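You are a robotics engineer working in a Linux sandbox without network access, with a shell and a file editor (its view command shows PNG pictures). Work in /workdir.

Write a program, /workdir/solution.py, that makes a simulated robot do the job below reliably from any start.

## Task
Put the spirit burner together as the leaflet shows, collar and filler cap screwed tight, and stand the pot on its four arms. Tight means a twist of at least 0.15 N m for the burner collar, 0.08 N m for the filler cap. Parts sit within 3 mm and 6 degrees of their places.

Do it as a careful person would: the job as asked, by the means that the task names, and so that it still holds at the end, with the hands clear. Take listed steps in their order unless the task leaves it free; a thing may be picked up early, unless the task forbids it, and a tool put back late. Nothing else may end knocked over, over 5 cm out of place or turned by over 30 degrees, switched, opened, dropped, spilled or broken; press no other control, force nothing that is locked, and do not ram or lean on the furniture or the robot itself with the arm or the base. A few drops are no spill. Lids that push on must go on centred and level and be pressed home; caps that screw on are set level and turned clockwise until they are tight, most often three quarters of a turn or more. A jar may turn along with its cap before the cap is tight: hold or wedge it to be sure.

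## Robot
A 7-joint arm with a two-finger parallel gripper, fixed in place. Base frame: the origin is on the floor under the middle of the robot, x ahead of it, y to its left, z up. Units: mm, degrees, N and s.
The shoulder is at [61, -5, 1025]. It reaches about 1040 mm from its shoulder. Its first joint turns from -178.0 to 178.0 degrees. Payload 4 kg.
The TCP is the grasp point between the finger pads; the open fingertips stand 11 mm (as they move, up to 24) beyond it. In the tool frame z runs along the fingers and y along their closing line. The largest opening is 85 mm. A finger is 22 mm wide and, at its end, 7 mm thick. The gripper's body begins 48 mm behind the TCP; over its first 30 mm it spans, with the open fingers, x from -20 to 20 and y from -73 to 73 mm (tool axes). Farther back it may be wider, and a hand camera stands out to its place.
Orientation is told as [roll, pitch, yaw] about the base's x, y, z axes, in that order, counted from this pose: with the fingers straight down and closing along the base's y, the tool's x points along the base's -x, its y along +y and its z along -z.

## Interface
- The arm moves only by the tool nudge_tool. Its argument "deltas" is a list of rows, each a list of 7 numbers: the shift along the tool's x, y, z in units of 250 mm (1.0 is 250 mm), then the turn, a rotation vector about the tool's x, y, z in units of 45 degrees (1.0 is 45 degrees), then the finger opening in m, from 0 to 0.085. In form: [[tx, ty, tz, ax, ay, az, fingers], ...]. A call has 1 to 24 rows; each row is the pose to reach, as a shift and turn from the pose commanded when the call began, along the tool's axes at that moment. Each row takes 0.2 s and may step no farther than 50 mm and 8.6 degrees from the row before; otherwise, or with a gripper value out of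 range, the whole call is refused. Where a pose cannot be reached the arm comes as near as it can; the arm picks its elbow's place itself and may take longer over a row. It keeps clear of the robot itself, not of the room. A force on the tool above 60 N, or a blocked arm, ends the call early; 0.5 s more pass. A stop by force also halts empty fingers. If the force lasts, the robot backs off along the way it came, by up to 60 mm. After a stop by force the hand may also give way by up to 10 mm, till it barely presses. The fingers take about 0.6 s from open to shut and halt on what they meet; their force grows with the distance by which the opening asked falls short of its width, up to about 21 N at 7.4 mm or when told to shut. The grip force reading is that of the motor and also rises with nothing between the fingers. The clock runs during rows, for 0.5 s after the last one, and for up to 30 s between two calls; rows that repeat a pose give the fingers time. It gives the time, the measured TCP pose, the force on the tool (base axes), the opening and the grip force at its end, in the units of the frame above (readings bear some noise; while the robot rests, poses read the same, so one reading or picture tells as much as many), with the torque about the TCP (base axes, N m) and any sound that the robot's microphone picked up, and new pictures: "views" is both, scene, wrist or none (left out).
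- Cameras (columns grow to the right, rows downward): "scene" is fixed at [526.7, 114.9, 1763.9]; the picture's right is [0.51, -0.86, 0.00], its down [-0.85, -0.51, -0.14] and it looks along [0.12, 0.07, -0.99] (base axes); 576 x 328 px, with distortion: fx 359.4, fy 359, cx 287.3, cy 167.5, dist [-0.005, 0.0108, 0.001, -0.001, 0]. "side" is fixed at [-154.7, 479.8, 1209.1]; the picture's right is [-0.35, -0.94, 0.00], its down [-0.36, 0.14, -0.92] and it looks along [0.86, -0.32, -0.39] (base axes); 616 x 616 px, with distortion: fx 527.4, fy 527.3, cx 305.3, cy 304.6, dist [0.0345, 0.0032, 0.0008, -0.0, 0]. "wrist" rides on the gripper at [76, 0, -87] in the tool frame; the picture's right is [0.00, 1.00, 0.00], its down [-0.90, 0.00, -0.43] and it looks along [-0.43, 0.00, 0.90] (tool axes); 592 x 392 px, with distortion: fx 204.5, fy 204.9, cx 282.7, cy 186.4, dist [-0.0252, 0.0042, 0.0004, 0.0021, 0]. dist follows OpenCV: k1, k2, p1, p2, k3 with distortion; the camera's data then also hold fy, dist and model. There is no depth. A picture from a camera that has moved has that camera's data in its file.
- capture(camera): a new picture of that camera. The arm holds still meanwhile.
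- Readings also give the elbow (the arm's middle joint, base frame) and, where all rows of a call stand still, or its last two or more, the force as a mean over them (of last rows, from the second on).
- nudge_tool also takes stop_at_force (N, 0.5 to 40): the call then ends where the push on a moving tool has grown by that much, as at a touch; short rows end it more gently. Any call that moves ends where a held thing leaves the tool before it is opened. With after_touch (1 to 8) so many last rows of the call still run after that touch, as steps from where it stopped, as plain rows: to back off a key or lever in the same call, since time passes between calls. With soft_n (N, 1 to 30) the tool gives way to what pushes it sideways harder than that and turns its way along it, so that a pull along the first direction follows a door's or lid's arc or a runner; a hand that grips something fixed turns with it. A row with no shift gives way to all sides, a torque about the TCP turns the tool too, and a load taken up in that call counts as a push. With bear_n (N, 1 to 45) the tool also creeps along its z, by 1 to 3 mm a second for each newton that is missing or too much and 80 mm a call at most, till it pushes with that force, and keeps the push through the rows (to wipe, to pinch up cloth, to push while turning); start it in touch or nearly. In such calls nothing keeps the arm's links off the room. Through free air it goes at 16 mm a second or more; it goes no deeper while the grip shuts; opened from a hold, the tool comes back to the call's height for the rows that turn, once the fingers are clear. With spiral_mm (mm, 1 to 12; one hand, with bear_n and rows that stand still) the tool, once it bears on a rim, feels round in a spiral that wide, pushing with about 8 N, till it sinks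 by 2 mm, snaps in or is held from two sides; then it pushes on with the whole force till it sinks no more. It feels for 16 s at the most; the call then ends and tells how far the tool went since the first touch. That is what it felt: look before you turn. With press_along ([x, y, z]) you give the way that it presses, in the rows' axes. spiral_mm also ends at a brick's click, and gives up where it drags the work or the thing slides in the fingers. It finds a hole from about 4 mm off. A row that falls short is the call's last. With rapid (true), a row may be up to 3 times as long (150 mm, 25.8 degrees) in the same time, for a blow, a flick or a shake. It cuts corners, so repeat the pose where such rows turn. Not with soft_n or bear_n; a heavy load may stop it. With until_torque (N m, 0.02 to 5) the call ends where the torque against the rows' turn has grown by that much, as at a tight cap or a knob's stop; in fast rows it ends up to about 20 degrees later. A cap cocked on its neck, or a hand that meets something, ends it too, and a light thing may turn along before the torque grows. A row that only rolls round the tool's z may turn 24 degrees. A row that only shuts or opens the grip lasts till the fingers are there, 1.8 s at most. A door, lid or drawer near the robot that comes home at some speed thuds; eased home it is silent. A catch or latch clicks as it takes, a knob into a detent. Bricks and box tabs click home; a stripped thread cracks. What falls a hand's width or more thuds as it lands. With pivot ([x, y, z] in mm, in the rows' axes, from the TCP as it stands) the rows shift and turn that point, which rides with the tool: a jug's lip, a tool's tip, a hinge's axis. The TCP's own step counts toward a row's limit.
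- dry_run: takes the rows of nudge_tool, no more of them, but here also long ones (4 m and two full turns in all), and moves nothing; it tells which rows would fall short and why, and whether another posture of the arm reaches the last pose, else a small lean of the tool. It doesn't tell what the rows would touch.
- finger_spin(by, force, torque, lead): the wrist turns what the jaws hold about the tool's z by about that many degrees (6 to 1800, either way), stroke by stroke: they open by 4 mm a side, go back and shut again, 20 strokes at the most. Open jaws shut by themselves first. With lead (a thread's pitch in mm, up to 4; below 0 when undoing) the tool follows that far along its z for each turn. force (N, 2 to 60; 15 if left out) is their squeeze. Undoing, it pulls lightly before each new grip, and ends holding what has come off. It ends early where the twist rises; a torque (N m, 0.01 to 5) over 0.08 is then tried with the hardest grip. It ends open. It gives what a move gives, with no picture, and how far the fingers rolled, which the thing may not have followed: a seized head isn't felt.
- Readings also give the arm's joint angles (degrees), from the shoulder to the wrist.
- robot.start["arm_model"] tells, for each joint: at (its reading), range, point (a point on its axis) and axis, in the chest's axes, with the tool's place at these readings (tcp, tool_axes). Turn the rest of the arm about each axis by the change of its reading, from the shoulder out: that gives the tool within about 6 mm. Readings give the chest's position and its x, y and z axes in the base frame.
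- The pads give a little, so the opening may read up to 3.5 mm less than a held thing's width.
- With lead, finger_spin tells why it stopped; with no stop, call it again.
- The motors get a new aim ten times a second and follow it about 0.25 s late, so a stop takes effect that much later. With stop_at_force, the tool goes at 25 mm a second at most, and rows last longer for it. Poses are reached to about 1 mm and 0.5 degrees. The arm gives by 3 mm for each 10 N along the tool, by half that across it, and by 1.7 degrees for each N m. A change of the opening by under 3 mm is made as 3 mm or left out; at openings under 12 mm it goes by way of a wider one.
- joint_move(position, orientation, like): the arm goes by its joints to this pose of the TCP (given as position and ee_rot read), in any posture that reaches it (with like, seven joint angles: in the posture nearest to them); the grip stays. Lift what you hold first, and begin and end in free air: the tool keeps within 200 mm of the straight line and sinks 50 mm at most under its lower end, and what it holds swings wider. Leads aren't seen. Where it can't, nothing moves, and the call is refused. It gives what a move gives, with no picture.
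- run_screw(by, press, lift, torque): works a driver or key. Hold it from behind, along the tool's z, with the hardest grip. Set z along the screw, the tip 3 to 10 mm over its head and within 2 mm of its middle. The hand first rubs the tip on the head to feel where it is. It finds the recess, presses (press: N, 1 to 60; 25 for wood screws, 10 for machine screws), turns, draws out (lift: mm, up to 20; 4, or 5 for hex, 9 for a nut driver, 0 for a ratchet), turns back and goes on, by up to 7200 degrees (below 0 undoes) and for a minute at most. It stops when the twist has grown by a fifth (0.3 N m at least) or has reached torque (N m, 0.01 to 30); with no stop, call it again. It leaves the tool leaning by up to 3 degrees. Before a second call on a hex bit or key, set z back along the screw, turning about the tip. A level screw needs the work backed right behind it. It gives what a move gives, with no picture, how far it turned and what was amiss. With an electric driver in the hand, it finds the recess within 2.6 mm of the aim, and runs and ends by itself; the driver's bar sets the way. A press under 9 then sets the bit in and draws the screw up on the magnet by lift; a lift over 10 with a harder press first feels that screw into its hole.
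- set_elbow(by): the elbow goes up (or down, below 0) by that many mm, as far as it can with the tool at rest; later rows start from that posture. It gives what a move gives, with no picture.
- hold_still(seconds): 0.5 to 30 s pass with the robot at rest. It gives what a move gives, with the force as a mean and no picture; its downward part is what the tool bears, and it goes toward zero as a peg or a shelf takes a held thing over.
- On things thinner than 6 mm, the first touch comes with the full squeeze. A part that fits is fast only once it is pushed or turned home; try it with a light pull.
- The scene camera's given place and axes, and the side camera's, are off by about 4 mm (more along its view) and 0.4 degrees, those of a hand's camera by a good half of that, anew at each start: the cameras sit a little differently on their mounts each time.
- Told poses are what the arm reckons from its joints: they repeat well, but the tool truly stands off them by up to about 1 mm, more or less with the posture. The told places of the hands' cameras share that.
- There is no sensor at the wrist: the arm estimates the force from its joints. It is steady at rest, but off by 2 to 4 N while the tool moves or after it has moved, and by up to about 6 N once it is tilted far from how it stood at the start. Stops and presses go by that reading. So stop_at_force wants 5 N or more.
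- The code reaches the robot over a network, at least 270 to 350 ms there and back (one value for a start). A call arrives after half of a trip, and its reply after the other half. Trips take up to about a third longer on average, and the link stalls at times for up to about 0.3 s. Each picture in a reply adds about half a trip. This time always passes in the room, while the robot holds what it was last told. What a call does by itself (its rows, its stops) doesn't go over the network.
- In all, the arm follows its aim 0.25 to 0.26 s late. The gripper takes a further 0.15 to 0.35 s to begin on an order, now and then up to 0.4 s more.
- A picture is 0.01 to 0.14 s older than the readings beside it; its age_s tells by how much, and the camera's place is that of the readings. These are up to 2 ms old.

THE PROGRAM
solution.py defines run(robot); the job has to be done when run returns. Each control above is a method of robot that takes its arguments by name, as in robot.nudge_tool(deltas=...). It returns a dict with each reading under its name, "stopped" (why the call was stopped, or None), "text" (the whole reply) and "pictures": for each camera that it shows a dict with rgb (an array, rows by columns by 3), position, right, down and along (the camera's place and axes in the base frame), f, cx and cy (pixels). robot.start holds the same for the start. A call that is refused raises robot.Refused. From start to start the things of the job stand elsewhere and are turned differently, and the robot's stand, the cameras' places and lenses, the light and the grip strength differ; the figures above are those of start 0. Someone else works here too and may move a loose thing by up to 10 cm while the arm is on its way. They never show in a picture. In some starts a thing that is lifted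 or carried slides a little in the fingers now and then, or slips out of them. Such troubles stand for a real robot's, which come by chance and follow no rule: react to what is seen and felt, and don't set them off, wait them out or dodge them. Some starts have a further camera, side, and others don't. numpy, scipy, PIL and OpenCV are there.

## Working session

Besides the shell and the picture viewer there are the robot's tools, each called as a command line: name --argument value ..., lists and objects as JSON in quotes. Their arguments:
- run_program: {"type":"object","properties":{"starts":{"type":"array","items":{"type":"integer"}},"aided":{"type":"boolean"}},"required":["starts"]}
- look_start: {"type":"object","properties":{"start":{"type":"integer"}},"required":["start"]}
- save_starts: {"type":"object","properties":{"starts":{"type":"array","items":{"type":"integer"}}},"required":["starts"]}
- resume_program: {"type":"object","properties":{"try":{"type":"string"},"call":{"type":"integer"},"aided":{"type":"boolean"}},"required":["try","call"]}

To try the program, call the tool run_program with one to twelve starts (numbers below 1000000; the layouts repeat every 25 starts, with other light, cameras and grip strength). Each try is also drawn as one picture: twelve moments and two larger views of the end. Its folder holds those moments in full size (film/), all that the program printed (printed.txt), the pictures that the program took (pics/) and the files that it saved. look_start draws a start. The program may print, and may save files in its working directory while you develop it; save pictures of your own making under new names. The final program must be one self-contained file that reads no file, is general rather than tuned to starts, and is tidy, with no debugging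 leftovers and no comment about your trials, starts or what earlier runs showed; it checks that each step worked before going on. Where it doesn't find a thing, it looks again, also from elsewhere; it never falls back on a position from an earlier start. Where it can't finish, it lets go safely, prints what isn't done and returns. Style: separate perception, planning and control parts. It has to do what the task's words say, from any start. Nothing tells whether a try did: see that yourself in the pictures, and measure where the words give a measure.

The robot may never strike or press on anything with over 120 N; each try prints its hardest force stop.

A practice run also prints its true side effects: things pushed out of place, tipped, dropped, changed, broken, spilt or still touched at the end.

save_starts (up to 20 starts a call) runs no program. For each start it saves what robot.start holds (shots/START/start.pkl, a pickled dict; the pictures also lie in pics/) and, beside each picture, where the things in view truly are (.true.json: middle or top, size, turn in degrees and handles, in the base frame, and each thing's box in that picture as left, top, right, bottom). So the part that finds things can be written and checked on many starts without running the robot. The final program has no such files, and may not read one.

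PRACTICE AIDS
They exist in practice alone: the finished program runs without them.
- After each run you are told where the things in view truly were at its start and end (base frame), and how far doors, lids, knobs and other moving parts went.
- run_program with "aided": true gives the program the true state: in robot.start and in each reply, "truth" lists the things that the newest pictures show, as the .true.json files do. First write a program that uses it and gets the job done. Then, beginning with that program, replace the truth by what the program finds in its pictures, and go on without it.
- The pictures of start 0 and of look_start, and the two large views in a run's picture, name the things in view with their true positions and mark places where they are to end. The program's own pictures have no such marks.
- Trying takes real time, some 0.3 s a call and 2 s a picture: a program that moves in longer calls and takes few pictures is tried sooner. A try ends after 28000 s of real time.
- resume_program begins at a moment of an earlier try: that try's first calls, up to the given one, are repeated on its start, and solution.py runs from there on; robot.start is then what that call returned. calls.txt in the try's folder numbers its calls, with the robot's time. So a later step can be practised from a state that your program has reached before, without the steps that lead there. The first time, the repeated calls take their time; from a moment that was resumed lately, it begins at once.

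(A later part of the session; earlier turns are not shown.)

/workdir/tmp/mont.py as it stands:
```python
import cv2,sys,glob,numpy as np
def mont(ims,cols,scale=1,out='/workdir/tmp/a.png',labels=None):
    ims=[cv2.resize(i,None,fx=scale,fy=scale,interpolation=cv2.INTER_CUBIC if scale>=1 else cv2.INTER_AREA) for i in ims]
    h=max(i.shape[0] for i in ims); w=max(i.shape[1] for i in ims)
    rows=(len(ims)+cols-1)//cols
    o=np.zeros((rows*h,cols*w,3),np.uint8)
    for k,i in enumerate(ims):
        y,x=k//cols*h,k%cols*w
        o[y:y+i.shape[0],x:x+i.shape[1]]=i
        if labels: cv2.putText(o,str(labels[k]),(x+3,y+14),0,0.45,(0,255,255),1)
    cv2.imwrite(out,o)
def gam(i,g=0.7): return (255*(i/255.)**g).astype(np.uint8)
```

run_program --starts '[1,3,4,5,8,10,13,17,19,22,23,24]' --aided true

```text
start 1: the program ran to its end; ended at 277 s after 75 calls; force stops 0; side effects: none; picture: runs/016_start1/film.png
truly, at the start (base frame, mm): spirit tank middle [494.0, 287.0, 761.0], turned 44.0 degrees; wick tube middle [325.0, 318.0, 767.0], turned -45.0 degrees; fibre seal middle [384.0, 576.0, 734.0], turned -120.0 degrees; flame crown middle [576.0, 408.0, 743.0], turned 118.0 degrees; wind guard middle [417.0, 455.0, 756.0], turned -125.0 degrees; copper snuffer middle [482.0, 496.0, 757.0], turned 115.0 degrees; pot arm middle [523.0, 158.0, 779.0], turned -135.0 degrees; pot arm middle [550.0, 131.0, 779.0], turned -135.0 degrees; pot arm middle [576.0, 104.0, 779.0], turned -135.0 degrees; pot arm middle [603.0, 77.0, 779.0], turned -135.0 degrees; one cup pot middle [675.0, 208.0, 778.0], turned -37.0 degrees; burner collar middle [291.0, 392.0, 746.0], turned 29.0 degrees; filler cap middle [356.0, 383.0, 747.0], turned 143.0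 degrees; small tea glass middle [180.0, 470.0, 764.0], turned -45.0 degrees; small tea glass middle [120.0, 530.0, 764.0], turned -45.0 degrees; small tea glass middle [244.0, 534.0, 764.0], turned -45.0 degrees
truly, at the end (base frame, mm): spirit tank middle [494.0, 287.0, 761.0], turned 44.0 degrees; wick tube middle [325.0, 318.0, 767.0], turned -45.0 degrees; fibre seal middle [384.0, 576.0, 734.0], turned -120.0 degrees; flame crown middle [576.0, 408.0, 743.0], turned 118.0 degrees; wind guard middle [417.0, 455.0, 756.0], turned -125.0 degrees; copper snuffer middle [482.0, 496.0, 757.0], turned 115.0 degrees; pot arm middle [523.0, 158.0, 779.0], turned -135.0 degrees; pot arm middle [550.0, 131.0, 779.0], turned -135.0 degrees; pot arm middle [576.0, 104.0, 779.0], turned -135.0 degrees; pot arm middle [603.0, 77.0, 779.0], turned -135.0 degrees; one cup pot middle [675.0, 208.0, 778.0], turned -37.0 degrees; burner collar middle [291.0, 392.0, 746.0], turned 29.0 degrees; filler cap middle [356.0, 383.0, 747.0], turned 143.0 degrees; wick block middle [325.0, 318.0, 747.0], turned -45.0 degrees; small tea glass middle [180.0, 470.0, 764.0], turned -45.0 degrees; small tea glass middle [244.0, 534.0, 764.0], turned -45.0 degrees

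start 3: the program ran to its end; ended at 190 s after 52 calls; force stops 0; side effects: none; picture: runs/016_start3/film.png
truly, at the start (base frame, mm): spirit tank middle [561.0, 350.0, 761.0], turned -50.0 degrees; wick tube middle [361.0, 354.0, 767.0], turned -45.0 degrees; fibre seal middle [411.0, 220.0, 734.0], turned -32.0 degrees; flame crown middle [441.0, 431.0, 743.0], turned -37.0 degrees; wind guard middle [389.0, 556.0, 756.0], turned 157.0 degrees; copper snuffer middle [392.0, 406.0, 757.0], turned -96.0 degrees; pot arm middle [558.0, 193.0, 779.0], turned -135.0 degrees; pot arm middle [585.0, 166.0, 779.0], turned -135.0 degrees; pot arm middle [612.0, 139.0, 779.0], turned -135.0 degrees; pot arm middle [639.0, 113.0, 779.0], turned -135.0 degrees; one cup pot middle [720.0, 235.0, 778.0], turned 34.0 degrees; burner collar middle [229.0, 430.0, 740.0], turned 59.0 degrees; filler cap middle [402.0, 326.0, 747.0], turned 101.0 degrees; arm rack middle [583.0, 138.0, 749.0], turned -45.0 degrees; wick block middle [361.0, 354.0, 747.0], turned -45.0 degrees; grey work board middle [523.0, 325.0, 731.0], turned -45.0 degrees
truly, at the end (base frame, mm): spirit tank middle [561.0, 350.0, 761.0], turned -50.0 degrees; wick tube middle [361.0, 354.0, 767.0], turned -45.0 degrees; fibre seal middle [411.0, 220.0, 734.0], turned -32.0 degrees; flame crown middle [441.0, 431.0, 743.0], turned -37.0 degrees; wind guard middle [412.0, 503.0, 756.0], turned 160.0 degrees; copper snuffer middle [392.0, 406.0, 757.0], turned -96.0 degrees; pot arm middle [558.0, 193.0, 779.0], turned -135.0 degrees; pot arm middle [585.0, 166.0, 779.0], turned -135.0 degrees; pot arm middle [612.0, 139.0, 779.0], turned -135.0 degrees; pot arm middle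 [639.0, 113.0, 779.0], turned -135.0 degrees; one cup pot middle [720.0, 235.0, 778.0], turned 34.0 degrees; burner collar middle [229.0, 430.0, 740.0], turned 59.0 degrees; filler cap middle [402.0, 326.0, 747.0], turned 101.0 degrees; arm rack middle [583.0, 138.0, 749.0], turned -45.0 degrees; grey work board middle [523.0, 325.0, 731.0], turned -45.0 degrees; wick block middle [361.0, 354.0, 747.0], turned -45.0 degrees

start 4: the program ran to its end; ended at 133 s after 42 calls; force stops 0; side effects: none; picture: runs/016_start4/film.png
truly, at the start (base frame, mm): spirit tank middle [523.0, 270.0, 761.0], turned 47.0 degrees; wick tube middle [361.0, 283.0, 767.0], turned -45.0 degrees; fibre seal middle [296.0, 280.0, 739.0], turned 168.0 degrees; flame crown middle [509.0, 424.0, 743.0], turned -101.0 degrees; wind guard middle [351.0, 395.0, 756.0], turned -61.0 degrees; copper snuffer middle [655.0, 330.0, 757.0], turned 75.0 degrees; pot arm middle [558.0, 122.0, 779.0], turned -135.0 degrees; pot arm middle [585.0, 96.0, 779.0], turned -135.0 degrees; pot arm middle [612.0, 69.0, 779.0], turned -135.0 degrees; pot arm middle [639.0, 42.0, 779.0], turned -135.0 degrees; one cup pot middle [664.0, 181.0, 778.0], turned 30.0 degrees; burner collar middle [409.0, 555.0, 740.0], turned 41.0 degrees; filler cap middle [564.0, 413.0, 747.0], turned 66.0 degrees; wick block middle [361.0, 283.0, 747.0], turned -45.0 degrees; grey work board middle [523.0, 255.0, 731.0], turned -45.0 degrees; arm rack middle [583.0, 67.0, 749.0], turned -45.0 degrees
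truly, at the end (base frame, mm): spirit tank middle [523.0, 270.0, 761.0], turned 47.0 degrees; wick tube middle [361.0, 283.0, 767.0], turned -45.0 degrees; fibre seal middle [296.0, 280.0, 739.0], turned 168.0 degrees; flame crown middle [509.0, 424.0, 743.0], turned -101.0 degrees; wind guard middle [351.0, 395.0, 756.0], turned -61.0 degrees; copper snuffer middle [655.0, 330.0, 757.0], turned 75.0 degrees; pot arm middle [558.0, 122.0, 779.0], turned -135.0 degrees; pot arm middle [585.0, 96.0, 779.0], turned -135.0 degrees; pot arm middle [612.0, 69.0, 779.0], turned -135.0 degrees; pot arm middle [639.0, 42.0, 779.0], turned -135.0 degrees; one cup pot middle [664.0, 181.0, 778.0], turned 30.0 degrees; burner collar middle [409.0, 555.0, 740.0], turned 41.0 degrees; filler cap middle [564.0, 413.0, 747.0], turned 66.0 degrees; grey work board middle [523.0, 255.0, 731.0], turned -45.0 degrees; arm rack middle [583.0, 67.0, 749.0], turned -45.0 degrees; wick block middle [361.0, 283.0, 747.0], turned -45.0 degrees

start 5: the program ran to its end; ended at 137 s after 42 calls; force stops 0; side effects: none; picture: runs/016_start5/film.png
truly, at the start (base frame, mm): spirit tank middle [576.0, 237.0, 761.0], turned -45.0 degrees; wick tube middle [396.0, 247.0, 767.0], turned -45.0 degrees; fibre seal middle [473.0, 139.0, 739.0], turned 56.0 degrees; flame crown middle [499.0, 332.0, 743.0], turned -96.0 degrees; wind guard middle [470.0, 450.0, 756.0], turned -33.0 degrees; copper snuffer middle [686.0, 320.0, 745.0], turned -100.0 degrees; pot arm middle [593.0, 87.0, 779.0], turned -135.0 degrees; pot arm middle [620.0, 60.0, 779.0], turned -135.0 degrees; pot arm middle [647.0, 33.0, 779.0], turned -135.0 degrees; pot arm middle [674.0,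 6.0, 779.0], turned -135.0 degrees; one cup pot middle [776.0, 191.0, 778.0], turned 148.0 degrees; burner collar middle [307.0, 366.0, 741.0], turned 51.0 degrees; filler cap middle [618.0, 435.0, 735.0], turned 119.0 degrees; small tea glass middle [251.0, 400.0, 764.0], turned -45.0 degrees; small tea glass middle [191.0, 460.0, 764.0], turned -45.0 degrees; small tea glass middle [315.0, 463.0, 764.0], turned -45.0 degrees
truly, at the end (base frame, mm): spirit tank middle [576.0, 237.0, 761.0], turned -45.0 degrees; wick tube middle [396.0, 247.0, 767.0], turned -45.0 degrees; fibre seal middle [473.0, 139.0, 739.0], turned 56.0 degrees; flame crown middle [499.0, 332.0, 743.0], turned -96.0 degrees; wind guard middle [470.0, 450.0, 756.0], turned -33.0 degrees; copper snuffer middle [686.0, 320.0, 745.0], turned -100.0 degrees; pot arm middle [593.0, 87.0, 779.0], turned -135.0 degrees; pot arm middle [620.0, 60.0, 779.0], turned -135.0 degrees; pot arm middle [647.0, 33.0, 779.0], turned -135.0 degrees; pot arm middle [674.0, 6.0, 779.0], turned -135.0 degrees; one cup pot middle [776.0, 191.0, 778.0], turned 148.0 degrees; burner collar middle [307.0, 366.0, 741.0], turned 51.0 degrees; filler cap middle [618.0, 435.0, 735.0], turned 119.0 degrees; drying towel middle [962.0, 60.0, 758.0], its own corners [[946.0, -68.0, 744.0], [936.0, 27.0, 731.0], [1055.0, 83.0, 754.0], [859.0, 127.0, 773.0]], 22% lying open; linen tray middle [940.0, 10.0, 745.0], turned -45.0 degrees; arm rack middle [619.0, 32.0, 749.0], turned -45.0 degrees

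start 8: the program ran to its end; ended at 271 s after 75 calls; force stops 0; side effects: none; picture: runs/016_start8/film.png
truly, at the start (base frame, mm): spirit tank middle [541.0, 343.0, 761.0], turned -45.0 degrees; wick tube middle [361.0, 354.0, 767.0], turned -45.0 degrees; fibre seal middle [394.0, 271.0, 739.0], turned 162.0 degrees; flame crown middle [479.0, 241.0, 743.0], turned 91.0 degrees; wind guard middle [419.0, 493.0, 756.0], turned -81.0 degrees; copper snuffer middle [694.0, 395.0, 737.0], turned -31.0 degrees; pot arm middle [558.0, 193.0, 779.0], turned -135.0 degrees; pot arm middle [585.0, 166.0, 779.0], turned -135.0 degrees; pot arm middle [612.0, 139.0, 779.0], turned -135.0 degrees; pot arm middle [639.0, 113.0, 779.0], turned -135.0 degrees; one cup pot middle [711.0, 244.0, 778.0], turned -37.0 degrees; burner collar middle [304.0, 457.0, 746.0], turned 15.0 degrees; filler cap middle [460.0, 416.0, 747.0], turned 132.0 degrees; arm rack middle [583.0, 138.0, 749.0], turned -45.0 degrees; wick block middle [361.0, 354.0, 747.0], turned -45.0 degrees; grey work board middle [523.0, 325.0, 731.0], turned -45.0 degrees
truly, at the end (base frame, mm): spirit tank middle [541.0, 343.0, 761.0], turned -45.0 degrees; wick tube middle [361.0, 354.0, 767.0], turned -45.0 degrees; fibre seal middle [394.0, 271.0, 739.0], turned 162.0 degrees; flame crown middle [479.0, 241.0, 743.0], turned 91.0 degrees; wind guard middle [419.0, 493.0, 756.0], turned -81.0 degrees; copper snuffer middle [694.0, 395.0, 737.0], turned -31.0 degrees; pot arm middle [558.0, 193.0, 779.0], turned -135.0 degrees; pot arm middle [585.0, 166.0, 779.0], turned -135.0 degrees; pot arm middle [612.0, 139.0, 779.0], turned -135.0 degrees; pot arm middle [639.0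, 113.0, 779.0], turned -135.0 degrees; one cup pot middle [711.0, 244.0, 778.0], turned -37.0 degrees; burner collar middle [304.0, 457.0, 746.0], turned 15.0 degrees; filler cap middle [460.0, 416.0, 747.0], turned 132.0 degrees; wick block middle [361.0, 354.0, 747.0], turned -45.0 degrees; small tea glass middle [216.0, 506.0, 764.0], turned -45.0 degrees; small tea glass middle [279.0, 569.0, 764.0], turned -45.0 degrees

start 10: the program ran to its end; ended at 275 s after 80 calls; force stops 0; side effects: none; picture: runs/016_start10/film.png
truly, at the start (base frame, mm): spirit tank middle [612.0, 202.0, 761.0], turned -45.0 degrees; wick tube middle [431.0, 212.0, 767.0], turned -45.0 degrees; fibre seal middle [376.0, 354.0, 734.0], turned -120.0 degrees; flame crown middle [504.0, 148.0, 743.0], turned 160.0 degrees; wind guard middle [512.0, 366.0, 756.0], turned -98.0 degrees; copper snuffer middle [650.0, 363.0, 745.0], turned -26.0 degrees; pot arm middle [629.0, 52.0, 779.0], turned -135.0 degrees; pot arm middle [656.0, 25.0, 779.0], turned -135.0 degrees; pot arm middle [682.0, -2.0, 779.0], turned -135.0 degrees; pot arm middle [709.0, -29.0, 779.0], turned -135.0 degrees; one cup pot middle [780.0, 97.0, 778.0], turned -128.0 degrees; burner collar middle [540.0, 93.0, 746.0], turned -135.0 degrees; filler cap middle [771.0, 243.0, 735.0], turned -167.0 degrees; wick block middle [431.0, 212.0, 747.0], turned -45.0 degrees; grey work board middle [594.0, 184.0, 731.0], turned -45.0 degrees; arm rack middle [654.0, -4.0, 749.0], turned -45.0 degrees
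truly, at the end (base frame, mm): spirit tank middle [612.0, 202.0, 761.0], turned -45.0 degrees; wick tube middle [431.0, 212.0, 767.0], turned -45.0 degrees; fibre seal middle [376.0, 354.0, 734.0], turned -120.0 degrees; flame crown middle [504.0, 148.0, 743.0], turned 160.0 degrees; wind guard middle [512.0, 366.0, 756.0], turned -98.0 degrees; copper snuffer middle [650.0, 363.0, 745.0], turned -26.0 degrees; pot arm middle [629.0, 52.0, 779.0], turned -135.0 degrees; pot arm middle [656.0, 25.0, 779.0], turned -135.0 degrees; pot arm middle [682.0, -2.0, 779.0], turned -135.0 degrees; pot arm middle [709.0, -29.0, 779.0], turned -135.0 degrees; one cup pot middle [780.0, 97.0, 778.0], turned -128.0 degrees; burner collar middle [540.0, 93.0, 746.0], turned -135.0 degrees; filler cap middle [771.0, 243.0, 735.0], turned -167.0 degrees; wick block middle [431.0, 212.0, 747.0], turned -45.0 degrees; small tea glass middle [286.0, 364.0, 764.0], turned -45.0 degrees; small tea glass middle [350.0, 428.0, 764.0], turned -45.0 degrees

start 13: the program ran to its end; ended at 287 s after 80 calls; force stops 0; side effects: none; picture: runs/016_start13/film.png
truly, at the start (base frame, mm): spirit tank middle [612.0, 272.0, 761.0], turned -45.0 degrees; wick tube middle [431.0, 283.0, 767.0], turned -45.0 degrees; fibre seal middle [371.0, 432.0, 727.0], turned -50.0 degrees; flame crown middle [466.0, 315.0, 743.0], turned -156.0 degrees; wind guard middle [508.0, 490.0, 756.0], turned -49.0 degrees; copper snuffer middle [777.0, 334.0, 735.0], turned 129.0 degrees; pot arm middle [629.0, 122.0, 779.0], turned -135.0 degrees; pot arm middle [656.0, 96.0, 779.0], turned -135.0 degrees; pot arm middle [682.0, 69.0, 779.0], turned -135.0 degrees; pot arm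 middle [709.0, 42.0, 779.0], turned -135.0 degrees; one cup pot middle [799.0, 178.0, 778.0], turned -113.0 degrees; burner collar middle [302.0, 376.0, 740.0], turned -129.0 degrees; filler cap middle [534.0, 421.0, 747.0], turned 142.0 degrees; arm rack middle [654.0, 67.0, 749.0], turned -45.0 degrees
truly, at the end (base frame, mm): spirit tank middle [612.0, 272.0, 761.0], turned -45.0 degrees; wick tube middle [431.0, 283.0, 767.0], turned -45.0 degrees; fibre seal middle [371.0, 432.0, 727.0], turned -50.0 degrees; flame crown middle [466.0, 315.0, 743.0], turned -156.0 degrees; wind guard middle [508.0, 490.0, 756.0], turned -49.0 degrees; copper snuffer middle [777.0, 334.0, 735.0], turned 129.0 degrees; pot arm middle [629.0, 122.0, 779.0], turned -135.0 degrees; pot arm middle [656.0, 96.0, 779.0], turned -135.0 degrees; pot arm middle [682.0, 69.0, 779.0], turned -135.0 degrees; pot arm middle [709.0, 42.0, 779.0], turned -135.0 degrees; one cup pot middle [799.0, 178.0, 778.0], turned -113.0 degrees; burner collar middle [302.0, 376.0, 740.0], turned -129.0 degrees; filler cap middle [534.0, 421.0, 747.0], turned 142.0 degrees; wick block middle [431.0, 283.0, 747.0], turned -45.0 degrees; small tea glass middle [286.0, 435.0, 764.0], turned -45.0 degrees; small tea glass middle [350.0, 499.0, 764.0], turned -45.0 degrees

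start 17: the program ran to its end; ended at 201 s after 54 calls; force stops 0; side effects: none; picture: runs/016_start17/film.png
truly, at the start (base frame, mm): spirit tank middle [612.0, 272.0, 761.0], turned -45.0 degrees; wick tube middle [431.0, 283.0, 767.0], turned -45.0 degrees; fibre seal middle [489.0, 142.0, 735.0], turned 137.0 degrees; flame crown middle [666.0, 387.0, 743.0], turned 132.0 degrees; wind guard middle [470.0, 451.0, 756.0], turned 146.0 degrees; copper snuffer middle [625.0, 476.0, 735.0], turned 141.0 degrees; pot arm middle [629.0, 122.0, 779.0], turned -135.0 degrees; pot arm middle [656.0, 96.0, 779.0], turned -135.0 degrees; pot arm middle [682.0, 69.0, 779.0], turned -135.0 degrees; pot arm middle [709.0, 42.0, 779.0], turned -135.0 degrees; one cup pot middle [773.0, 193.0, 778.0], turned -3.0 degrees; burner collar middle [356.0, 323.0, 746.0], turned 134.0 degrees; filler cap middle [553.0, 164.0, 747.0], turned -164.0 degrees; wick block middle [431.0, 283.0, 747.0], turned -45.0 degrees; small tea glass middle [286.0, 435.0, 764.0], turned -45.0 degrees; small tea glass middle [350.0, 499.0, 764.0], turned -45.0 degrees
truly, at the end (base frame, mm): spirit tank middle [612.0, 272.0, 761.0], turned -45.0 degrees; wick tube middle [431.0, 283.0, 767.0], turned -45.0 degrees; fibre seal middle [489.0, 142.0, 735.0], turned 137.0 degrees; flame crown middle [666.0, 387.0, 743.0], turned 132.0 degrees; wind guard middle [470.0, 451.0, 756.0], turned 146.0 degrees; copper snuffer middle [625.0, 476.0, 735.0], turned 141.0 degrees; pot arm middle [629.0, 122.0, 779.0], turned -135.0 degrees; pot arm middle [656.0, 96.0, 779.0], turned -135.0 degrees; pot arm middle [682.0, 69.0, 779.0], turned -135.0 degrees; pot arm middle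 [709.0, 42.0, 779.0], turned -135.0 degrees; one cup pot middle [773.0, 193.0, 778.0], turned -3.0 degrees; burner collar middle [356.0, 323.0, 746.0], turned 134.0 degrees; filler cap middle [553.0, 164.0, 747.0], turned -164.0 degrees; arm rack middle [654.0, 67.0, 749.0], turned -45.0 degrees; drying towel middle [997.0, 96.0, 758.0], its own corners [[981.0, -33.0, 744.0], [971.0, 62.0, 731.0], [1090.0, 119.0, 754.0], [894.0, 163.0, 773.0]], 22% lying open; linen tray middle [976.0, 45.0, 745.0], turned -45.0 degrees

start 19: the program ran to its end; ended at 270 s after 77 calls; force stops 0; side effects: none; picture: runs/016_start19/film.png
truly, at the start (base frame, mm): spirit tank middle [628.0, 280.0, 761.0], turned 41.0 degrees; wick tube middle [396.0, 247.0, 767.0], turned -45.0 degrees; fibre seal middle [494.0, 502.0, 734.0], turned -33.0 degrees; flame crown middle [580.0, 409.0, 743.0], turned 170.0 degrees; wind guard middle [346.0, 351.0, 756.0], turned -59.0 degrees; copper snuffer middle [489.0, 310.0, 757.0], turned 54.0 degrees; pot arm middle [593.0, 87.0, 779.0], turned -135.0 degrees; pot arm middle [620.0, 60.0, 779.0], turned -135.0 degrees; pot arm middle [647.0, 33.0, 779.0], turned -135.0 degrees; pot arm middle [674.0, 6.0, 779.0], turned -135.0 degrees; one cup pot middle [746.0, 138.0, 778.0], turned -37.0 degrees; burner collar middle [281.0, 295.0, 746.0], turned 132.0 degrees; filler cap middle [451.0, 236.0, 747.0], turned -160.0 degrees; arm rack middle [619.0, 32.0, 749.0], turned -45.0 degrees
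truly, at the end (base frame, mm): spirit tank middle [628.0, 280.0, 761.0], turned 41.0 degrees; wick tube middle [396.0, 247.0, 767.0], turned -45.0 degrees; fibre seal middle [494.0, 502.0, 734.0], turned -33.0 degrees; flame crown middle [580.0, 409.0, 743.0], turned 170.0 degrees; wind guard middle [346.0, 351.0, 756.0], turned -59.0 degrees; copper snuffer middle [489.0, 310.0, 757.0], turned 54.0 degrees; pot arm middle [593.0, 87.0, 779.0], turned -135.0 degrees; pot arm middle [620.0, 60.0, 779.0], turned -135.0 degrees; pot arm middle [647.0, 33.0, 779.0], turned -135.0 degrees; pot arm middle [674.0, 6.0, 779.0], turned -135.0 degrees; one cup pot middle [746.0, 138.0, 778.0], turned -37.0 degrees; burner collar middle [281.0, 295.0, 746.0], turned 132.0 degrees; filler cap middle [451.0, 236.0, 747.0], turned -160.0 degrees; wick block middle [396.0, 247.0, 747.0], turned -45.0 degrees; small tea glass middle [251.0, 400.0, 764.0], turned -45.0 degrees; small tea glass middle [315.0, 463.0, 764.0], turned -45.0 degrees

start 22: the program ran to its end; ended at 507 s after 119 calls; force stops 0; side effects: none; picture: runs/016_start22/film.png
truly, at the start (base frame, mm): spirit tank middle [605.0, 416.0, 761.0], turned 40.0 degrees; wick tube middle [396.0, 389.0, 767.0], turned -45.0 degrees; fibre seal middle [455.0, 484.0, 739.0], turned -54.0 degrees; flame crown middle [528.0, 298.0, 743.0], turned -162.0 degrees; wind guard middle [433.0, 322.0, 756.0], turned 116.0 degrees; copper snuffer middle [605.0, 596.0, 735.0], turned 3.0 degrees; pot arm middle [593.0, 229.0, 779.0], turned -135.0 degrees; pot arm middle [620.0, 202.0, 779.0], turned -135.0 degrees; pot arm middle [647.0, 175.0, 779.0], turned -135.0 degrees; pot arm middle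 [674.0, 148.0, 779.0], turned -135.0 degrees; one cup pot middle [763.0, 300.0, 778.0], turned -139.0 degrees; burner collar middle [353.0, 564.0, 740.0], turned -60.0 degrees; filler cap middle [532.0, 525.0, 747.0], turned 111.0 degrees; arm rack middle [619.0, 173.0, 749.0], turned -45.0 degrees; wick block middle [396.0, 389.0, 747.0], turned -45.0 degrees; grey work board middle [559.0, 361.0, 731.0], turned -45.0 degrees
truly, at the end (base frame, mm): spirit tank middle [605.0, 416.0, 761.0], turned 40.0 degrees; wick tube middle [396.0, 389.0, 767.0], turned -45.0 degrees; fibre seal middle [455.0, 484.0, 739.0], turned -54.0 degrees; flame crown middle [528.0, 298.0, 743.0], turned -162.0 degrees; wind guard middle [433.0, 322.0, 756.0], turned 116.0 degrees; copper snuffer middle [605.0, 596.0, 735.0], turned 3.0 degrees; pot arm middle [593.0, 229.0, 779.0], turned -135.0 degrees; pot arm middle [620.0, 202.0, 779.0], turned -135.0 degrees; pot arm middle [647.0, 175.0, 779.0], turned -135.0 degrees; pot arm middle [674.0, 148.0, 779.0], turned -135.0 degrees; one cup pot middle [763.0, 300.0, 778.0], turned -139.0 degrees; burner collar middle [353.0, 564.0, 740.0], turned -60.0 degrees; filler cap middle [532.0, 525.0, 747.0], turned 111.0 degrees; grey work board middle [559.0, 361.0, 731.0], turned -45.0 degrees; arm rack middle [619.0, 173.0, 749.0], turned -45.0 degrees; wick block middle [396.0, 389.0, 747.0], turned -45.0 degrees

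start 23: the program ran to its end; ended at 144 s after 43 calls; force stops 0; side effects: none; picture: runs/016_start23/film.png
truly, at the start (base frame, mm): spirit tank middle [541.0, 343.0, 761.0], turned -45.0 degrees; wick tube middle [361.0, 354.0, 767.0], turned -45.0 degrees; fibre seal middle [221.0, 426.0, 727.0], turned 74.0 degrees; flame crown middle [441.0, 406.0, 743.0], turned 50.0 degrees; wind guard middle [461.0, 585.0, 756.0], turned -68.0 degrees; copper snuffer middle [613.0, 428.0, 757.0], turned -49.0 degrees; pot arm middle [558.0, 193.0, 779.0], turned -135.0 degrees; pot arm middle [585.0, 166.0, 779.0], turned -135.0 degrees; pot arm middle [612.0, 139.0, 779.0], turned -135.0 degrees; pot arm middle [639.0, 113.0, 779.0], turned -135.0 degrees; one cup pot middle [721.0, 276.0, 778.0], turned -2.0 degrees; burner collar middle [338.0, 498.0, 746.0], turned 144.0 degrees; filler cap middle [605.0, 510.0, 735.0], turned 66.0 degrees; arm rack middle [583.0, 138.0, 749.0], turned -45.0 degrees; grey work board middle [523.0, 325.0, 731.0], turned -45.0 degrees; wick block middle [361.0, 354.0, 747.0], turned -45.0 degrees
truly, at the end (base frame, mm): spirit tank middle [541.0, 343.0, 761.0], turned -45.0 degrees; wick tube middle [361.0, 354.0, 767.0], turned -45.0 degrees; fibre seal middle [221.0, 426.0, 727.0], turned 74.0 degrees; flame crown middle [441.0, 406.0, 743.0], turned 50.0 degrees; wind guard middle [461.0, 585.0, 756.0], turned -68.0 degrees; copper snuffer middle [613.0, 428.0, 757.0], turned -49.0 degrees; pot arm middle [558.0, 193.0, 779.0], turned -135.0 degrees; pot arm middle [585.0, 166.0, 779.0], turned -135.0 degrees; pot arm middle [612.0, 139.0, 779.0], turned -135.0 degrees; pot arm middle [639.0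, 113.0, 779.0], turned -135.0 degrees; one cup pot middle [721.0, 276.0, 778.0], turned -2.0 degrees; burner collar middle [338.0, 498.0, 746.0], turned 144.0 degrees; filler cap middle [605.0, 510.0, 735.0], turned 66.0 degrees; arm rack middle [583.0, 138.0, 749.0], turned -45.0 degrees; grey work board middle [523.0, 325.0, 731.0], turned -45.0 degrees; linen tray middle [905.0, 116.0, 745.0], turned -45.0 degrees

start 24: the program ran to its end; ended at 143 s after 42 calls; force stops 0; side effects: none; picture: runs/016_start24/film.png
truly, at the start (base frame, mm): spirit tank middle [541.0, 272.0, 761.0], turned -45.0 degrees; wick tube middle [361.0, 283.0, 767.0], turned -45.0 degrees; fibre seal middle [439.0, 197.0, 739.0], turned 166.0 degrees; flame crown middle [539.0, 473.0, 738.0], turned 43.0 degrees; wind guard middle [407.0, 505.0, 756.0], turned 53.0 degrees; copper snuffer middle [392.0, 322.0, 757.0], turned 121.0 degrees; pot arm middle [558.0, 122.0, 779.0], turned -135.0 degrees; pot arm middle [585.0, 96.0, 779.0], turned -135.0 degrees; pot arm middle [612.0, 69.0, 779.0], turned -135.0 degrees; pot arm middle [639.0, 42.0, 779.0], turned -135.0 degrees; one cup pot middle [708.0, 195.0, 778.0], turned 126.0 degrees; burner collar middle [431.0, 394.0, 746.0], turned -96.0 degrees; filler cap middle [416.0, 240.0, 747.0], turned 92.0 degrees; arm rack middle [583.0, 67.0, 749.0], turned -45.0 degrees; dry tag middle [798.0, -147.0, 767.0], turned 45.0 degrees; clean tag middle [826.0, -175.0, 767.0], turned 45.0 degrees
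truly, at the end (base frame, mm): spirit tank middle [541.0, 272.0, 761.0], turned -45.0 degrees; wick tube middle [361.0, 283.0, 767.0], turned -45.0 degrees; fibre seal middle [439.0, 197.0, 739.0], turned 166.0 degrees; flame crown middle [539.0, 473.0, 738.0], turned 43.0 degrees; wind guard middle [407.0, 505.0, 756.0], turned 53.0 degrees; copper snuffer middle [392.0, 322.0, 757.0], turned 121.0 degrees; pot arm middle [558.0, 122.0, 779.0], turned -135.0 degrees; pot arm middle [585.0, 96.0, 779.0], turned -135.0 degrees; pot arm middle [612.0, 69.0, 779.0], turned -135.0 degrees; pot arm middle [639.0, 42.0, 779.0], turned -135.0 degrees; one cup pot middle [708.0, 195.0, 778.0], turned 126.0 degrees; burner collar middle [431.0, 394.0, 746.0], turned -96.0 degrees; filler cap middle [416.0, 240.0, 747.0], turned 92.0 degrees; arm rack middle [583.0, 67.0, 749.0], turned -45.0 degrees; grey work board middle [523.0, 255.0, 731.0], turned -45.0 degrees; dry tag middle [798.0, -147.0, 767.0], turned 45.0 degrees
```

```bash
cd /workdir && ls && wc -l src/*.py && cat dev/build.sh && cat dev/hooks.py && cat dev/lib.py && cat dev/e8.py
```

```text
__pycache__
dev
pics
runs
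shots
solution.py
src
start0
tmp
  268 src/1_geometry.py
  165 src/2_catalogue.py
  186 src/3_views.py
  261 src/4_finding.py
  338 src/5_planning.py
   75 src/7_control.py
  311 src/8_job.py
 1604 total
#!/bin/bash
cd /workdir; cat src/*.py $@ dev/hooks.py > solution.py; python3 -m py_compile solution.py


# ---- dev hooks
import pickle as _pk, time as _time
LOG=[]; TAG=['']; TRUTH={}
_f=open('log.txt','a'); _t0=_time.time()
np.set_printoptions(precision=2,suppress=True,linewidth=200)
def print(*a): _f.write(' '.join(f'{x:.2f}' if isinstance(x,float) else str(x) for x in a)+'\n'); _f.flush()
_known=('time_s','position','ee_rot','ft_force','mean force','moment','gripper_width','grip_force','joint angles','elbow',"joints allow a turn about the tool's z of",'chest position','chest axes')
class Spy:
    def __init__(s,r): s._r=r; s.start=r.start; s.Refused=r.Refused; s.n=0; s.last=r.start; s.note('start',r.start,{})
    def note(s,name,r,k):
        if 'position' in r: s.last=r
        for t in r.get('truth') or []:
            if t['name']!='pot arm' and 'tilt' in t: TRUTH[t['name']]=t
        arms=[t for t in r.get('truth') or [] if t['name']=='pot arm']
        if arms: TRUTH['arms']=arms
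        if r.get('pictures'): LOG.append((TAG[0],dict(s.last,pictures=r['pictures'],truth=r.get('truth'),n=s.n)))
        if 'position' in r:
            o={a:b for a,b in k.items() if a not in('deltas','views')}
            print(f"  #{s.n} {r['time_s']:.0f}s",name[:5],len(k.get('deltas',[])),o or '',r['position'],r['ee_rot'],'F',r.get('mean force') or r['ft_force'],r['moment'],'w',r['gripper_width'],r['grip_force'],np.round(r['joint angles']).astype(int).tolist(),'STOP '+r['stopped'] if r['stopped'] else '',f'pic{len(LOG)-1}' if r.get('pictures') else '',*[l for l in r['text'].split('\n') if l.split(':')[0] not in _known and l not in('done','')and l!=r['stopped']])
        else: print(f'  #{s.n}',name,f'pic{len(LOG)-1}' if r.get('pictures') else r['text'][:300])
    def __getattr__(s,name):
        def f(**k):
            r=getattr(s._r,name)(**k); s.n+=1; s.note(name,r,k); return r
        return f
def dev_truth(part,body):
    ts=TRUTH.get('arms',[]) if part in ARMS else [TRUTH[k] for k in [{'pot':'one cup pot'}.get(part.name,part.name)] if k in TRUTH]
    return min(ts,key=lambda t:norm(body.middle-t['centre'])) if ts else None
def dev_err(part,body):
    t=dev_truth(part,body)
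    return f"at {body.middle.round(1)} tilt {body.pose.tilt:.0f}" if t is None else f"err {(body.middle-t['centre']).round(1)} tilt {body.pose.tilt:.0f}/{t['tilt']}"+(' !!!' if norm(body.middle-t['centre'])>6 else '')
def dev_stock(job):
    print('   stock:',' | '.join(th.name.split()[-1]+' '+dev_err(th,b) for th,b in job.bench.loose.items()),'MISSING',[p.name for p in PARTS if p not in job.bench.loose and p not in job.bench.seated])
def dev_found(job,part,body,share,support): print('   FOUND',part.name,dev_err(part,body),float(share),float(support))
def dev_hand(job):
    b=Body(job.grip.part.shape,job.arm.tool@job.grip.held)
    if TRUTH: print('   hand truth',dev_err(job.grip.part,b))
_run=run
def run(robot):
    try: _run(Spy(robot))
    except Exception:
        import traceback; print(traceback.format_exc()); raise
    finally: print('real',round(_time.time()-_t0)); _pk.dump(LOG,open('log.pkl','wb'))
import glob,pickle,sys,os,time
_src=''.join(l for f in sorted(glob.glob('/workdir/src/*.py')) for l in open(f) if not l.rstrip().endswith('# dev'))
open(f'/workdir/tmp/built{os.getpid()}.tmp','w').write(_src); os.replace(f'/workdir/tmp/built{os.getpid()}.tmp','/workdir/tmp/built.py')
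sys.path.insert(0,'/workdir/tmp')
from built import *
import built
from mont import mont,gam
np.set_printoptions(precision=2,suppress=True,linewidth=170)
R0=np.diag([-1.,1.,-1.])
def tool_of(r): return Pose(r['position'],Rotation.from_euler('xyz',r['ee_rot'],degrees=True).as_matrix()@R0)
def views_of(run,mount=None):
    mount=mount or Mount(); out=[]
    for tag,r in pickle.load(open(f'/workdir/runs/{run}/log.pkl','rb')):
        if 'wrist' in r['pictures']:
            v=View(r['pictures']['wrist'],mount,tool_of(r),r['gripper_width']); v.tag=tag; v.r=r; out.append(v)
    return out
def show(v,bodies,half=None,size=320,centre=None,others=(),g=0.75):
    c=bodies[0].middle if centre is None else centre
    half=half or bodies[0].shape.radius*1.5; uv=v.project(c); k=size/2/(half*v.scale(c))
    M=np.array([[k,0,size/2-k*uv[0]],[0,k,size/2-k*uv[1]]])
    im=gam(cv2.warpAffine(np.ascontiguousarray(v.rgb[...,::-1]),M,(size,size),flags=cv2.INTER_CUBIC),g)
    for b in bodies:
        for u in visible_edges(v,b,others).pixels@M[:,:2].T+M[:,2]: cv2.circle(im,tuple(np.round(u*8).astype(int)),7,(255,40,0),-1,cv2.LINE_AA,3)
    return im
def run(robot):
    job=Job(robot); TAG[0]='cal'; job.arrive(); job.survey()
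    for part in PARTS[:8]+PARTS[-1:]:
        try:
            body,views=job.locate(part); g=job.planner.grip(job.arm.aim,part,body)
            if g is None: print('   NO GRIP'); continue
            tool=body.pose@g.held.inverse(); l,h=lean_and_heading(tool.R); print('   grip',g.direct,g.held.p,g.held.tilt,g.opening,'heading',h,'lean',l)
            if norm(l)>20:
                r=robot.dry_run(deltas=job.arm.rows([tool.shifted(Z*100),tool]))
        except (Stuck,Mishap) as e: print('   FAILED',e)
```

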